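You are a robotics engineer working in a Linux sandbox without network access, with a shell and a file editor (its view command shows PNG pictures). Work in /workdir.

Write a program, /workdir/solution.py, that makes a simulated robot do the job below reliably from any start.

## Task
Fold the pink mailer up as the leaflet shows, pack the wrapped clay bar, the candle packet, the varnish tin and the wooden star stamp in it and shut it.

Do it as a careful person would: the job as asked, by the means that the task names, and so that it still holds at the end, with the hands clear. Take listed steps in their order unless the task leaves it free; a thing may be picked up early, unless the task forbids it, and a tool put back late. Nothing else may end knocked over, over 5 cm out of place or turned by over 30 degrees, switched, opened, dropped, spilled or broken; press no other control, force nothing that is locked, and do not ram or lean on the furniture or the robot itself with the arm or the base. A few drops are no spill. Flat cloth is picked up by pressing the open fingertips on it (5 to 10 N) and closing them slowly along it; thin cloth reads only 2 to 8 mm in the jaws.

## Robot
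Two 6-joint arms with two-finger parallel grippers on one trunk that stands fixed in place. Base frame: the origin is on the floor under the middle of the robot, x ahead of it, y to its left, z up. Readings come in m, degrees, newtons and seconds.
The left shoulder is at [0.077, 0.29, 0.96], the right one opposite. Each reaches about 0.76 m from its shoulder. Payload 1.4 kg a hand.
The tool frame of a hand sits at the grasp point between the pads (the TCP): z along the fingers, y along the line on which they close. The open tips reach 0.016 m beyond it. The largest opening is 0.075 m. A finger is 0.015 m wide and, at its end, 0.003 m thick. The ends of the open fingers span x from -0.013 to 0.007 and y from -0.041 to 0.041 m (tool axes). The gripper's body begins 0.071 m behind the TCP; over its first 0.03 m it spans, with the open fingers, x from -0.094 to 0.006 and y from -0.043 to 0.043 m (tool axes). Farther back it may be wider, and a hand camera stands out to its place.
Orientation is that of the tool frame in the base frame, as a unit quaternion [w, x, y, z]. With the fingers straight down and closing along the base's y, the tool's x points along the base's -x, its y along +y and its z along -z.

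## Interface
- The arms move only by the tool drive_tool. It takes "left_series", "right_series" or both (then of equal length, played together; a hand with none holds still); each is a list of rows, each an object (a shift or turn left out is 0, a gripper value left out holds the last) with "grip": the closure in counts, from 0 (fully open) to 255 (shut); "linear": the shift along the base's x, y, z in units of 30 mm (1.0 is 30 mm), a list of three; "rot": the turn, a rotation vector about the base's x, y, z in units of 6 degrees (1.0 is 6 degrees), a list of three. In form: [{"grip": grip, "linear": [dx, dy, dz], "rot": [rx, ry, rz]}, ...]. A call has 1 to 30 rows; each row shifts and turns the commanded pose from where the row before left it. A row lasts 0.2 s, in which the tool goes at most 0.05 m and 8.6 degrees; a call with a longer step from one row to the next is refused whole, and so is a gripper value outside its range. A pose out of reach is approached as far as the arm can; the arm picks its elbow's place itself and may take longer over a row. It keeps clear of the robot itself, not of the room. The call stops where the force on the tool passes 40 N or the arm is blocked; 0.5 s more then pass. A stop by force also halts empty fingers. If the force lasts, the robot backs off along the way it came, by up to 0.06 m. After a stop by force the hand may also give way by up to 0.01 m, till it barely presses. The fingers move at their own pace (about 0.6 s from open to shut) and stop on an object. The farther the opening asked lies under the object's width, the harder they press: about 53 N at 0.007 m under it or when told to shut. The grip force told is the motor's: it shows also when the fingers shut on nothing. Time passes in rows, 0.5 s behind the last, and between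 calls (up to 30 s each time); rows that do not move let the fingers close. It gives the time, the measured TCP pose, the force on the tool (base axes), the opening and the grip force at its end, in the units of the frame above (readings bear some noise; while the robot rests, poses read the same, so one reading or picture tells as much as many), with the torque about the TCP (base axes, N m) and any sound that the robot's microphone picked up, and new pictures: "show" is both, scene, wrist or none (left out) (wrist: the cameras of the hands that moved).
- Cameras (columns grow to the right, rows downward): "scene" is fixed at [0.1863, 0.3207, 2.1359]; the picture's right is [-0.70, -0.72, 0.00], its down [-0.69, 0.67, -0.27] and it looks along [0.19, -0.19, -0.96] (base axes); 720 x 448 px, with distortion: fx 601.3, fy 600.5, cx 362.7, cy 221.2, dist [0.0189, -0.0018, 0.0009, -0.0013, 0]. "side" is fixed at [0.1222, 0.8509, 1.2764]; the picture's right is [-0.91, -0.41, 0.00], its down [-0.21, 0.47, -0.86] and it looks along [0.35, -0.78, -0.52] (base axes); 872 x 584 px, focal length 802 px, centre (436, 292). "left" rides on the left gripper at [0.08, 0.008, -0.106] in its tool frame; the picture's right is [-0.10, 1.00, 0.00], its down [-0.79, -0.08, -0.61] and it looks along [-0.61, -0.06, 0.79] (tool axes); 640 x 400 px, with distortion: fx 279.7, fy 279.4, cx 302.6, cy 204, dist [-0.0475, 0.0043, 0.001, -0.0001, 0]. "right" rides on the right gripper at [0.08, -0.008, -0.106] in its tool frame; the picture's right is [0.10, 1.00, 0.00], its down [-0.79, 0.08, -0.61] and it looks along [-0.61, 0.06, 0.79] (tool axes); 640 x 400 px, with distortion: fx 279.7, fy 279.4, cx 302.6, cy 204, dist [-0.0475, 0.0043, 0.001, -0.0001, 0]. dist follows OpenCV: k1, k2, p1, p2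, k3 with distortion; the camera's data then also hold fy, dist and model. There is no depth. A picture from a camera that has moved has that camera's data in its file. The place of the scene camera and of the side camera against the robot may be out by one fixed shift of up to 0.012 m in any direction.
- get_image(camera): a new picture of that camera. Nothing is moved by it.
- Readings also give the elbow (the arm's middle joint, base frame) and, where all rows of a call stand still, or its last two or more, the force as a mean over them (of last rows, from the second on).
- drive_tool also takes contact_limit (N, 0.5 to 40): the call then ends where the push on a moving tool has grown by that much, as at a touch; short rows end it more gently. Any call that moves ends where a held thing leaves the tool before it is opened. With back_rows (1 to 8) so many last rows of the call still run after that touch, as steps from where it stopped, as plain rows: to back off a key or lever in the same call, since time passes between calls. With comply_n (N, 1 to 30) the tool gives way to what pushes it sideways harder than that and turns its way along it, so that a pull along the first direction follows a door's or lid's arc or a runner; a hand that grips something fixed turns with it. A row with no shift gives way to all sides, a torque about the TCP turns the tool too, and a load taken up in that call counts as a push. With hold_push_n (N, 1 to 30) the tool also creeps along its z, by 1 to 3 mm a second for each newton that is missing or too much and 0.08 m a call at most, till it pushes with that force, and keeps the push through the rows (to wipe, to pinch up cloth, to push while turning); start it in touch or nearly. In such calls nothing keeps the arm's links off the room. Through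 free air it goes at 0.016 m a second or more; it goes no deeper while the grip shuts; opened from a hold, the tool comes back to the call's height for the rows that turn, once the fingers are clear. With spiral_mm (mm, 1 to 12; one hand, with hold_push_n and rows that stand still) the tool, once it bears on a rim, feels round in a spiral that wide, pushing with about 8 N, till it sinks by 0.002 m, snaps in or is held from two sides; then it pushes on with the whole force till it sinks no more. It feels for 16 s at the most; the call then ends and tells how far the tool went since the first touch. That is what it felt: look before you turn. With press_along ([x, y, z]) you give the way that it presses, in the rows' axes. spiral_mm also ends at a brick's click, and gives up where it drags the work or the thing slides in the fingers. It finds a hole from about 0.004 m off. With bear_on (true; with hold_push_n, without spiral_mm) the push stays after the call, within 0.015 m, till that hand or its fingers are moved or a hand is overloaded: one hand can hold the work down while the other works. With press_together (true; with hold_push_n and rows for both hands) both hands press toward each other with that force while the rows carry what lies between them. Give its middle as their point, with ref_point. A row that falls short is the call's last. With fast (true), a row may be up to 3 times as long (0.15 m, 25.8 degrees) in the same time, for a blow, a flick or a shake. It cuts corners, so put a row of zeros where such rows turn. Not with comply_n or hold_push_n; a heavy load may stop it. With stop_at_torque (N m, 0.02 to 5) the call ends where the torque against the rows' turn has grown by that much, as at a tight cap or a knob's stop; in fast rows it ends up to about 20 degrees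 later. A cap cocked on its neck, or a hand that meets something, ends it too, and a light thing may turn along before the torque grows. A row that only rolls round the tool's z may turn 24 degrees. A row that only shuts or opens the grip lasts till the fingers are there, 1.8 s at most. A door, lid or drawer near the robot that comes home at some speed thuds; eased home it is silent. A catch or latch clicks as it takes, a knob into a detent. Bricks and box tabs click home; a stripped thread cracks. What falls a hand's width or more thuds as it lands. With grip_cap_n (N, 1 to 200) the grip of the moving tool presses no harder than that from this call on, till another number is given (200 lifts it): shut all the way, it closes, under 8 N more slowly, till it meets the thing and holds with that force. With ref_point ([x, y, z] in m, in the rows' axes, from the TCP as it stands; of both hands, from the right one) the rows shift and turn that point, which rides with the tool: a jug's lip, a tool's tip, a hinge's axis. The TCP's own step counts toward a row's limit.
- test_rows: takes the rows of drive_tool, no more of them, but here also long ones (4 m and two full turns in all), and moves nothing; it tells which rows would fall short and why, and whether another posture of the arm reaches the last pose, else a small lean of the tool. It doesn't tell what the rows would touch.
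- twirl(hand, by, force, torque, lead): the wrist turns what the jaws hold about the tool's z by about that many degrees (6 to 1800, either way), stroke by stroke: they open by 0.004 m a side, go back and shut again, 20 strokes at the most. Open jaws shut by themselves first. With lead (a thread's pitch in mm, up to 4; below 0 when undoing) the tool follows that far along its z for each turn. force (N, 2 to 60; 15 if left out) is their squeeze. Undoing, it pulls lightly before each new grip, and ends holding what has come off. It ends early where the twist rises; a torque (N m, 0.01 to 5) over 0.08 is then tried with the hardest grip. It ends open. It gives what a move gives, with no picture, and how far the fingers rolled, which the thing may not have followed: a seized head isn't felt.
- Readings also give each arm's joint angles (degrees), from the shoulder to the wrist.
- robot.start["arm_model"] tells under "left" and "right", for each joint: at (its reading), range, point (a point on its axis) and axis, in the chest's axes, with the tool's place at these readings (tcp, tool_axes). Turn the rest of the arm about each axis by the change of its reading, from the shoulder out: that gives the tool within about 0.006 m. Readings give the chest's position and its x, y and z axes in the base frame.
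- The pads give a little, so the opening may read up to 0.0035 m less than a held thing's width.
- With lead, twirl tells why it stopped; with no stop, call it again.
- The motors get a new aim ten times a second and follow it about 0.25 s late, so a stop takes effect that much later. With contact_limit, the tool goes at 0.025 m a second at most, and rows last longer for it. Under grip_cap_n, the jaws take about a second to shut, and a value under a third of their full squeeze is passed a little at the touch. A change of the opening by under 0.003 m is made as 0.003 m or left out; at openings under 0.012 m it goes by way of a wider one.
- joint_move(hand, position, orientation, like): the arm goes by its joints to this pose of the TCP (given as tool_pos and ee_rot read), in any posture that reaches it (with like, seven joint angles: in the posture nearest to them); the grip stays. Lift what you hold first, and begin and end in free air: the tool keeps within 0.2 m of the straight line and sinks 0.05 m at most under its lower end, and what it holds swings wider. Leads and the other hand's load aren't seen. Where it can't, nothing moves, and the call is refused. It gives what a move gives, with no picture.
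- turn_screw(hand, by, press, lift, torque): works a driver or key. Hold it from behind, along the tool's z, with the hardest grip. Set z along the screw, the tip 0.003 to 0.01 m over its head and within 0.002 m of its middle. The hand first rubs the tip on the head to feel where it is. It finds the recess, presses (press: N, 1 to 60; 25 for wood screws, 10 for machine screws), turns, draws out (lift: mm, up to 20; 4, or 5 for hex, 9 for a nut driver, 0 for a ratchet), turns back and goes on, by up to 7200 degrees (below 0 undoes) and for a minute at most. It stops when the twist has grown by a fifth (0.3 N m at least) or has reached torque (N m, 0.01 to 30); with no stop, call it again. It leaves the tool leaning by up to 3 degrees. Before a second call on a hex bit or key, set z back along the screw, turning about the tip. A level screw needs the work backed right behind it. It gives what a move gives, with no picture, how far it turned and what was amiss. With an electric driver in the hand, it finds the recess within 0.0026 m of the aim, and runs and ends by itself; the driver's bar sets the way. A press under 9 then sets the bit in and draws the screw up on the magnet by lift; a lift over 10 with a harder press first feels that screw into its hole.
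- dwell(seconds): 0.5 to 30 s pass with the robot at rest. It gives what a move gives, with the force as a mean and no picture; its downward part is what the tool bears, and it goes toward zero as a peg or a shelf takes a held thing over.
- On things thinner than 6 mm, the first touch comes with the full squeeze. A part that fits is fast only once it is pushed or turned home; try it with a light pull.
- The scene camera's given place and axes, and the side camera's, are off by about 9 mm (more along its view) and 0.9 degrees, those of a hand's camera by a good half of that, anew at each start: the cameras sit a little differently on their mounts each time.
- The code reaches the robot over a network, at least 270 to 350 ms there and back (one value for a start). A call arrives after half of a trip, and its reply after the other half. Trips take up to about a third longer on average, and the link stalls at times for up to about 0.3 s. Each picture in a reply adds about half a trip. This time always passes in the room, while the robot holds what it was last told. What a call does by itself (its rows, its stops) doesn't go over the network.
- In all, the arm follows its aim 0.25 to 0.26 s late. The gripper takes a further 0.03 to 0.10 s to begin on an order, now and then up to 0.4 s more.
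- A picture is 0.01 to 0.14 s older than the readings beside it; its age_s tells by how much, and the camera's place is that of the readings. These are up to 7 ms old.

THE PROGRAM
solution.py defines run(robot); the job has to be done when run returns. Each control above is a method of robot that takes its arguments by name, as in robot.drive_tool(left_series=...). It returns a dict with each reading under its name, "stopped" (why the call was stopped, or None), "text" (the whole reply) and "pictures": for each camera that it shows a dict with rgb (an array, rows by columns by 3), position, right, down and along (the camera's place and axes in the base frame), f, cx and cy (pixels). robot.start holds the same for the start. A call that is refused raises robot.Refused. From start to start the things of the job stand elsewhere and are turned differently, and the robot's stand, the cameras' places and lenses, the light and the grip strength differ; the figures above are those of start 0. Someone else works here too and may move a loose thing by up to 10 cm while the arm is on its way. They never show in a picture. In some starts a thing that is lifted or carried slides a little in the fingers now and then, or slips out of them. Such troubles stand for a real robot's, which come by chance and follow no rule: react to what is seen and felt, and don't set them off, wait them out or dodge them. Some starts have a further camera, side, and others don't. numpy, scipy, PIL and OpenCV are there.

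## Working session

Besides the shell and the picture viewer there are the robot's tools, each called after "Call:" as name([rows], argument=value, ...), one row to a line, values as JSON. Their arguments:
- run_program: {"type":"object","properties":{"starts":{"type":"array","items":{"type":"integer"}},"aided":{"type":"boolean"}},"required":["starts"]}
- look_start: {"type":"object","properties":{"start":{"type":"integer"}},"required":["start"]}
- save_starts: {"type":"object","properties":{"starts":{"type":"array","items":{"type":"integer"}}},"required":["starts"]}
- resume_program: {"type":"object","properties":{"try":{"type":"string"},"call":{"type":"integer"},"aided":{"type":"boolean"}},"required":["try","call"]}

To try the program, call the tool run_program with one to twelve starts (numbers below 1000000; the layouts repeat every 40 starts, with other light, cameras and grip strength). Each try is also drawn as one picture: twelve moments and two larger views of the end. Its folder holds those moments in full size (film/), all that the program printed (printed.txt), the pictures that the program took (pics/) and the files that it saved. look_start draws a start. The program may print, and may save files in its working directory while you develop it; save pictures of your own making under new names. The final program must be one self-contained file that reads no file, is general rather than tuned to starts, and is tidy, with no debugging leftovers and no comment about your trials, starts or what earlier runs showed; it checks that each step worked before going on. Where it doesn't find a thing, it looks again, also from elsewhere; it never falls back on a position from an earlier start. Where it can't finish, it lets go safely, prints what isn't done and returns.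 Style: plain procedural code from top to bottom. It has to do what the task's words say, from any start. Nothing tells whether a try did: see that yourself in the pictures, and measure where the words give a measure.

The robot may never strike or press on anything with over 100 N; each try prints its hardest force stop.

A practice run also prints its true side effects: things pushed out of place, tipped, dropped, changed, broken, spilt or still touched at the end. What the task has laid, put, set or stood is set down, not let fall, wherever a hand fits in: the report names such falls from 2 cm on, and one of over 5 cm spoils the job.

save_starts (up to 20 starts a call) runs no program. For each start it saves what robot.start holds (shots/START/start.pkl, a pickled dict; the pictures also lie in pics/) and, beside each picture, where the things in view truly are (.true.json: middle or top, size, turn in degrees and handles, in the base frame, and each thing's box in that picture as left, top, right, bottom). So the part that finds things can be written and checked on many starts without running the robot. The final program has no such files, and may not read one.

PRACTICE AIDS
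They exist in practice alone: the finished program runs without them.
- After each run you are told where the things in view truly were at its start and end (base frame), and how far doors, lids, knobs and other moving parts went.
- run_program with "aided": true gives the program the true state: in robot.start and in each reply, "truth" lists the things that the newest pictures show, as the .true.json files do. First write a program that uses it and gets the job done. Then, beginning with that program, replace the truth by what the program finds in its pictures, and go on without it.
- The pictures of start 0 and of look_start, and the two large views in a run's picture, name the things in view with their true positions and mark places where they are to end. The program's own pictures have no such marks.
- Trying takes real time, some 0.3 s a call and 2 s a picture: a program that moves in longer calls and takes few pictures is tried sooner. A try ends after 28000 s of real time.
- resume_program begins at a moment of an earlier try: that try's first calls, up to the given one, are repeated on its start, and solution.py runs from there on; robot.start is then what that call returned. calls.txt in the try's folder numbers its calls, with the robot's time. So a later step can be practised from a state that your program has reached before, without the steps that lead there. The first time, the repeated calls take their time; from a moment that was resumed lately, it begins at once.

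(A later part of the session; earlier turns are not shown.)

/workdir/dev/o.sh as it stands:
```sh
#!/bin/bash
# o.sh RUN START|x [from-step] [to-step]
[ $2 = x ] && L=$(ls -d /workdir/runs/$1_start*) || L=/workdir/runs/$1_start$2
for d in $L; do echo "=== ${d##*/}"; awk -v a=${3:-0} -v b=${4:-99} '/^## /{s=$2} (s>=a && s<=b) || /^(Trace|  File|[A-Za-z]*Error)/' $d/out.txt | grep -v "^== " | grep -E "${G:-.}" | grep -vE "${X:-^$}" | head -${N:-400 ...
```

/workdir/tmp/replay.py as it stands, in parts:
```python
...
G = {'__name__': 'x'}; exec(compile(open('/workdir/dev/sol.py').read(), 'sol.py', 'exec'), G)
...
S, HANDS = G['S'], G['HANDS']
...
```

```bash
cd /workdir; cat >> tmp/r4.py <<'E'
print('--- extra parameters')
arm = S['left']; arm['cal'] = np.zeros(18)
def trial(label, extra, n):
    def errors(x):
        parts = [G['misses'](v, G['placed'](x[18:21], rim), m, G['camera_pose'](arm, v['q'] + extra(v, x[21:]), x[:18])) * np.sqrt(12 / len(m[0])) for v, m, _ in sg]
        return np.concatenate(parts + [x[:18] / G['CAL_SPREAD'], (x[18:21] - box) / [8, 8, 1], x[21:] / 10])
    x = G['fit'](errors, np.r_[np.zeros(18), box, np.zeros(n)], 4, 20.0, 21 + n)[0]
    print(label, x[21:], x[:6], ' '.join(f"{np.sqrt(np.mean(G['misses'](v, G['placed'](x[18:21], rim), m, G['camera_pose'](arm, v['q'] + extra(v, x[21:]), x[:18])) ** 2)):.1f}" for v, m, _ in sg))
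E6 = np.eye(6)
for i, (v, m, _) in enumerate(sg): v['i'] = i; print(i, G['sag'](arm, v['q']))
trial('none', lambda v, p: 0, 0)
for j in (1, 2, 3):
    trial(f'gain{j}', lambda v, p: E6[j] * p[0] * (v['q'][j] - 40) / 40, 1)
    trial(f'sag{j}', lambda v, p: E6[j] * p[0] * G['sag'](arm, v['q'])[j], 1)
trial('free J4', lambda v, p: E6[3] * p[v['i']], len(sg))
trial('free J3', lambda v, p: E6[2] * p[v['i']], len(sg))
E
python3 tmp/r4.py | tail -16
```

```text
--- extra parameters
0 [0.  0.7 0.5 0.3 0.1 0. ]
1 [ 0.   0.9  0.5  0.2 -0.   0. ]
2 [0.  0.6 0.5 0.6 0.  0. ]
3 [ 0.   0.7  0.5  0.4 -0.1  0. ]
4 [0.  0.7 0.5 0.5 0.  0. ]
5 [ 0.   0.7  0.5  0.4 -0.   0. ]
none [] [-1.3  1.9 -8.7  2.9  2.3 -1.7] 2.7 3.5 6.2 3.3 5.8 4.6
gain1 [1.8] [-1.2 -0.3 -6.8  6.1  1.7 -0.3] 1.9 2.4 6.5 3.1 6.2 4.3
sag1 [8.6] [-0.8 -5.5 -7.1  7.1  1.9  0.4] 1.7 2.5 6.0 2.7 6.5 4.3
gain2 [-2.] [-0.7 -0.5 -0.5  3.2  1.7  0.8] 2.1 1.5 5.9 2.7 6.9 4.5
sag2 [-7.8] [-1.3  1.7 -5.2  3.2  2.4 -2.3] 2.8 3.5 6.5 3.5 5.5 4.5
gain3 [1.9] [-1.   2.1 -4.1  0.1  2.2 -0.3] 3.1 2.5 4.5 3.7 6.6 4.7
sag3 [-8.3] [-1.1  2.8 -5.5  4.   2.1 -0.7] 3.2 2.9 4.2 3.8 6.4 4.5
free J4 [-1.8  1.3 -5.9 -1.7 -0.2  0.2] [-0.8  2.  -1.8  0.2  0.9  0.3] 1.7 3.1 1.4 1.3 1.4 2.8
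free J3 [-0.7  3.2 -3.5 -0.7 -0.6 -0.7] [-0.9 -0.3 -0.   4.5  0.2 -0.4] 0.7 0.5 0.6 0.6 0.6 0.7
```

```bash
cd /workdir; cat > solution.py <<'E'
import cv2, numpy as np
def run(robot):
    a = robot.start['pictures']['left']; print(robot.start['left_joint angles'], robot.start['left_ft_force'], robot.start['text'][-300:])
    for k in range(3):
        r = robot.dwell(seconds=0.5); b = robot.get_image(camera='left')['pictures']['left']
        g = [cv2.cvtColor(p['rgb'], cv2.COLOR_RGB2GRAY).astype(np.float32)[:170] for p in (a, b)]
        print(r['left_joint angles'], r['left_ft_force'], cv2.phaseCorrelate(*g), b['position'], b['along'])
E
```

```text
(no output)
```

Call:
resume_program(try="083_start3", call=9)

```text
start 3: the program ran to its end; ended at 24 s after 6 calls; force stops 0; side effects: none; picture: runs/086_start3/film.png
truly, at the start (base frame, m): pink mailer middle [0.378, -0.062, 0.741], turned -104.0 degrees; wrapped clay bar middle [0.477, 0.336, 0.749], turned 65.0 degrees; pink mailer inside top [0.382, -0.063, 0.743], turned -104.0 degrees; candle packet middle [0.522, 0.149, 0.749], turned -167.0 degrees; varnish tin middle [0.474, -0.356, 0.749], turned 78.0 degrees; wooden star stamp middle [0.252, -0.297, 0.749], turned 94.0 degrees; pink mailer right front ear middle [0.267, -0.152, 0.741], turned to -0.0 degrees (shut 90.0, open 0.0); pink mailer right outer wall middle [0.347, -0.181, 0.741], turned to -0.0 degrees (shut 90.0, open 0.0); pink mailer right wall top middle [0.339, -0.213, 0.741], turned to 0.0 degrees (shut 90.0, open 0.0); pink mailer right inner wall middle [0.331, -0.244, 0.741], turned to 0.0 degrees (shut 90.0, open 0.0); pink mailer front wall middle [0.295, -0.041, 0.741], turned to 0.0 degrees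 (shut 90.0, open 0.0); pink mailer right back ear middle [0.431, -0.195, 0.741], turned to 0.0 degrees (shut 90.0, open 0.0); pink mailer back wall middle [0.461, -0.084, 0.741], turned to -0.0 degrees (shut 90.0, open 0.0); roller hand crank middle [0.394, 0.639, 0.761], turned -82.0 degrees; pink mailer left front ear middle [0.325, 0.07, 0.741], turned to -0.0 degrees (shut 90.0, open 0.0); pink mailer right lid wing middle [0.518, -0.205, 0.741], turned to 0.0 degrees (shut 90.0, open 0.0)
truly, at the end (base frame, m): pink mailer middle [0.378, -0.062, 0.741], turned -104.0 degrees; wrapped clay bar middle [0.477, 0.336, 0.749], turned 65.0 degrees; pink mailer inside top [0.382, -0.063, 0.743], turned -104.0 degrees; candle packet middle [0.522, 0.149, 0.749], turned -167.0 degrees; varnish tin middle [0.474, -0.356, 0.749], turned 78.0 degrees; wooden star stamp middle [0.252, -0.297, 0.749], turned 94.0 degrees; pink mailer front wall middle [0.295, -0.041, 0.741], turned to 0.0 degrees (shut 90.0, open 0.0); pink mailer back wall middle [0.461, -0.084, 0.741], turned to -0.0 degrees (shut 90.0, open 0.0); pink mailer left outer wall middle [0.409, 0.057, 0.741], turned to -0.0 degrees (shut 90.0, open 0.0); pink mailer left front ear middle [0.325, 0.07, 0.741], turned to -0.0 degrees (shut 90.0, open 0.0); pink mailer right outer wall middle [0.347, -0.181, 0.741], turned to -0.0 degrees (shut 90.0, open 0.0); pink mailer right front ear middle [0.267, -0.152, 0.741], turned to -0.0 degrees (shut 90.0, open 0.0); pink mailer left wall top middle [0.417, 0.089, 0.741], turned to 0.0 degrees (shut 90.0, open 0.0); pink mailer left back ear middle [0.489, 0.028, 0.741], turned to 0.0 degrees (shut 90.0, open 0.0); pink mailer right back ear middle [0.431, -0.195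, 0.741], turned to 0.0 degrees (shut 90.0, open 0.0); pink mailer right wall top middle [0.339, -0.213, 0.741], turned to 0.0 degrees (shut 90.0, open 0.0)
truly, parts that move: pink mailer right front ear turns from 90 (shut) to 0 (open) degrees: -0 at the start, -0 to -0 on the way, -0 at the end; pink mailer right outer wall turns from 90 (shut) to 0 (open) degrees: -0 at the start, -0 to -0 on the way, -0 at the end; pink mailer right wall top turns from 90 (shut) to 0 (open) degrees: 0 at the start, 0 to 0 on the way, 0 at the end; pink mailer right inner wall turns from 90 (shut) to 0 (open) degrees: 0 at the start, 0 to 0 on the way, 0 at the end; pink mailer front wall turns from 90 (shut) to 0 (open) degrees: 0 at the start, 0 to 0 on the way, 0 at the end; pink mailer right back ear turns from 90 (shut) to 0 (open) degrees: 0 at the start, 0 to 0 on the way, 0 at the end; pink mailer back wall turns from 90 (shut) to 0 (open) degrees: -0 at the start, -0 to -0 on the way, -0 at the end; pink mailer left front ear turns from 90 (shut) to 0 (open) degrees: -0 at the start, -0 to -0 on the way, -0 at the end
[43.9, 29.3, 0.0, 111.8, 0.1, 75.6, 24.3] [2.3, -1.6, -0.9] h: 0.075
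right_grasp_force: 0.0
right_joint angles: [-41.3, -6.7, 0.0, 105.5, 70.1, 78.1, -50.2]
right_elbow: [0.0519, -0.293, 1.222]
left joints allow a turn about the tool's z of: [140.0, -90.0]
chest position: [-0.0001, 0.0002, 0.96]
chest axes: [[1.0, 0.0, 0.0], [0.0, 1.0, 0.0], [0.0, 0.0, 1.0]]
[43.9, 29.3, 0.0, 112.3, 0.0, 75.5, 24.1] [1.9, -2.3, -0.1] ((-9.431353896044584, 32.31548722493014), 0.024062363306681316) [0.26   0.0287 0.8681] [ 0.6852 -0.6731 -0.2783]
[43.9, 29.3, 0.0, 112.3, 0.0, 75.5, 24.1] [1.5, -1.8, 0.2] ((-9.809074162201284, 26.766180108057476), -0.007829422718948788) [0.26   0.0288 0.8682] [ 0.6853 -0.673  -0.2782]
[43.9, 29.3, 0.0, 112.3, 0.0, 75.5, 24.1] [0.8, -1.2, -1.6] ((-8.607917005646755, 31.51907867291382), 0.014628188874986436) [0.26   0.0289 0.8682] [ 0.6854 -0.6729 -0.2782]
```

```bash
cd /workdir; for s in 7 11; do W=170 dev/o.sh 083 $s 6 7 | grep -A7 -E "^.[0-9]+. inspect" | grep -vE " (ear|raised|nudge) " | sed -E 's/ [LR][FB]E=-?[0-9]+//g' | head -17; done; G="inspect" W=120 dev/o.sh 083 x 6 6 | grep -v ===; G="clay|Setb" W=120 dev/o.sh 083 11 1 1
```

```text
[162] inspect v13 err[-0.6 4.3 -0.5] LID-8 || [456 -53.9 -4.9] F=72 B=71 LID=-26 SUBST
## 7 fold_ears right
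[166] pinch front wall |r [51 -59 26] e[1 0 1] F[0 0 -1] w2.3 | 
[177] pinch front wall |l [-52 -61 21] e[-2 -2 -5] F[0 1 -2] w2.1 | 
[183] inspect v14 err[0.6 -3 -0.2] || [421.9 2.7 -89.9] F=81 B=65
[204] inspect v15 err[0.4 -1.5 -0.5] RO-42 || [426.9 4.6 -88.9] F=80 B=53 RO=84 SUBST
[150] inspect v11 err[-0.6 4.7 0.2] B+6 LID-7 || [456.9 -71.7 3.4] F=77 B=71 LID=-25 SUBST
## 7 fold_ears right
[154] pinch front wall |r [48 -58 25] e[-1 1 0] F[1 0 -3] w2.3 | 
[165] pinch front wall |l [-51 -61 22] e[-1 -2 -3] F[3 1 -5] w2.0 | 
[171] inspect v12 err[-0.6 -1.5 -0.2] || [416.3 5 -89.6] F=82 B=65
[192] inspect v13 err[-0.4 -0.3 -0.4] RBE-21 RO-44 || [425.4 3 -89.6] F=81 B=52 RO=89 SUBST
[144] inspect v10 err[-0.8 1.5 0.5] || [477.2 66.1 177.1] F=78 B=71 LID=-26
[150] inspect v11 err[-0.6 4.7 0.2] B+6 LID-7 || [456.9 -71.7 3.4] F=77 B=71 LID=-25 LFE=-5 SUBST
[146] inspect v12 err[0.5 0.3 -0.2] F-8 || [436.5 79 -177.2] F=78 B=71 LID=-26 LFE=-4 RFE=-4
[124] inspect v8 err[-0.9 6.2 0.8] B+7 LID-10 || [453.7 -68.3 3.8] F=78 B=70 LID=-24 LFE=-4 SUBST
[136] inspect v10 err[-0.5 -0.5 -0 ] || [445.2 -56.8 -5.3] F=77 B=71 LID=-25 LFE=-4 RFE=-4
[124] inspect v9 NONE || [139.6 268.2 -100.3] B=48 SUBST
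[134] inspect v10 err[-1.6 -2.7 1 ] || [139.6 268.2 -100.3] B=48
[144] inspect v11 err[-1.7 -2.8 1 ] || [139.6 268.2 -100.3] B=48
[124] inspect v8 err[0.7 10.2 0.7] B+11 LID-14 F-9 || [362 -75.8 0.7] F=78 B=70 LID=-25 LFE=-5 RFE=-5 SUBST
[136] inspect v10 err[-0.6 8.4 0.4] B+8 LID-9 F-6 || [438.5 -72.8 3.7] F=78 B=71 LID=-25 LFE=-5 RFE=-5 SUBST
[146] inspect v12 err[-0.2 -1.1 0.1] || [445.1 -72.5 1.2] F=76 B=71 LID=-25
[162] inspect v13 err[-0.6 4.3 -0.5] LID-8 || [456 -53.9 -4.9] F=72 B=71 LID=-26 LBE=-3 SUBST
[131] inspect v9 err[0.3 0.1 0 ] || [431.1 -59.5 -3.3] F=77 B=71 LID=-26
=== 083_start11
## 1 clear_away clay bar
[28] item v1 clay bar left [364.4 178.8 -53.3] err[-5.6 2.3 -0.7]
Setback: the clay bar is not where it was put
```

```bash
cd /workdir && wc -l src/* dev/*.py
```

```text
   375 src/a_core.py
   210 src/a_shape.py
   295 src/b_see.py
   104 src/b_things.py
   120 src/c_survey.py
   165 src/c_things.py
   515 src/d_fold.py
   180 src/e_lid.py
   107 src/f_run.py
     6 dev/build.py
   114 dev/dry.py
    53 dev/dry_old.py
    13 dev/e1.py
     9 dev/e2.py
     1 dev/e3.py
    30 dev/e_pack.py
    11 dev/ed.py
   148 dev/hooks.py
    86 dev/hooks_old.py
   139 dev/lib.py
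    14 dev/mosaic.py
    11 dev/off.py
     7 dev/scan.py
    17 dev/shots.py
  2071 dev/sol.py
    13 dev/t1.py
     5 dev/t10.py
    24 dev/t11.py
    16 dev/t12.py
    10 dev/t13.py
    16 dev/t14.py
    11 dev/t15.py
     9 dev/t2.py
    36 dev/t3.py
    23 dev/t4.py
    11 dev/t5.py
    22 dev/t6.py
     8 dev/t7.py
     9 dev/t8.py
    14 dev/t9.py
    74 dev/vis.py
  5102 total
```

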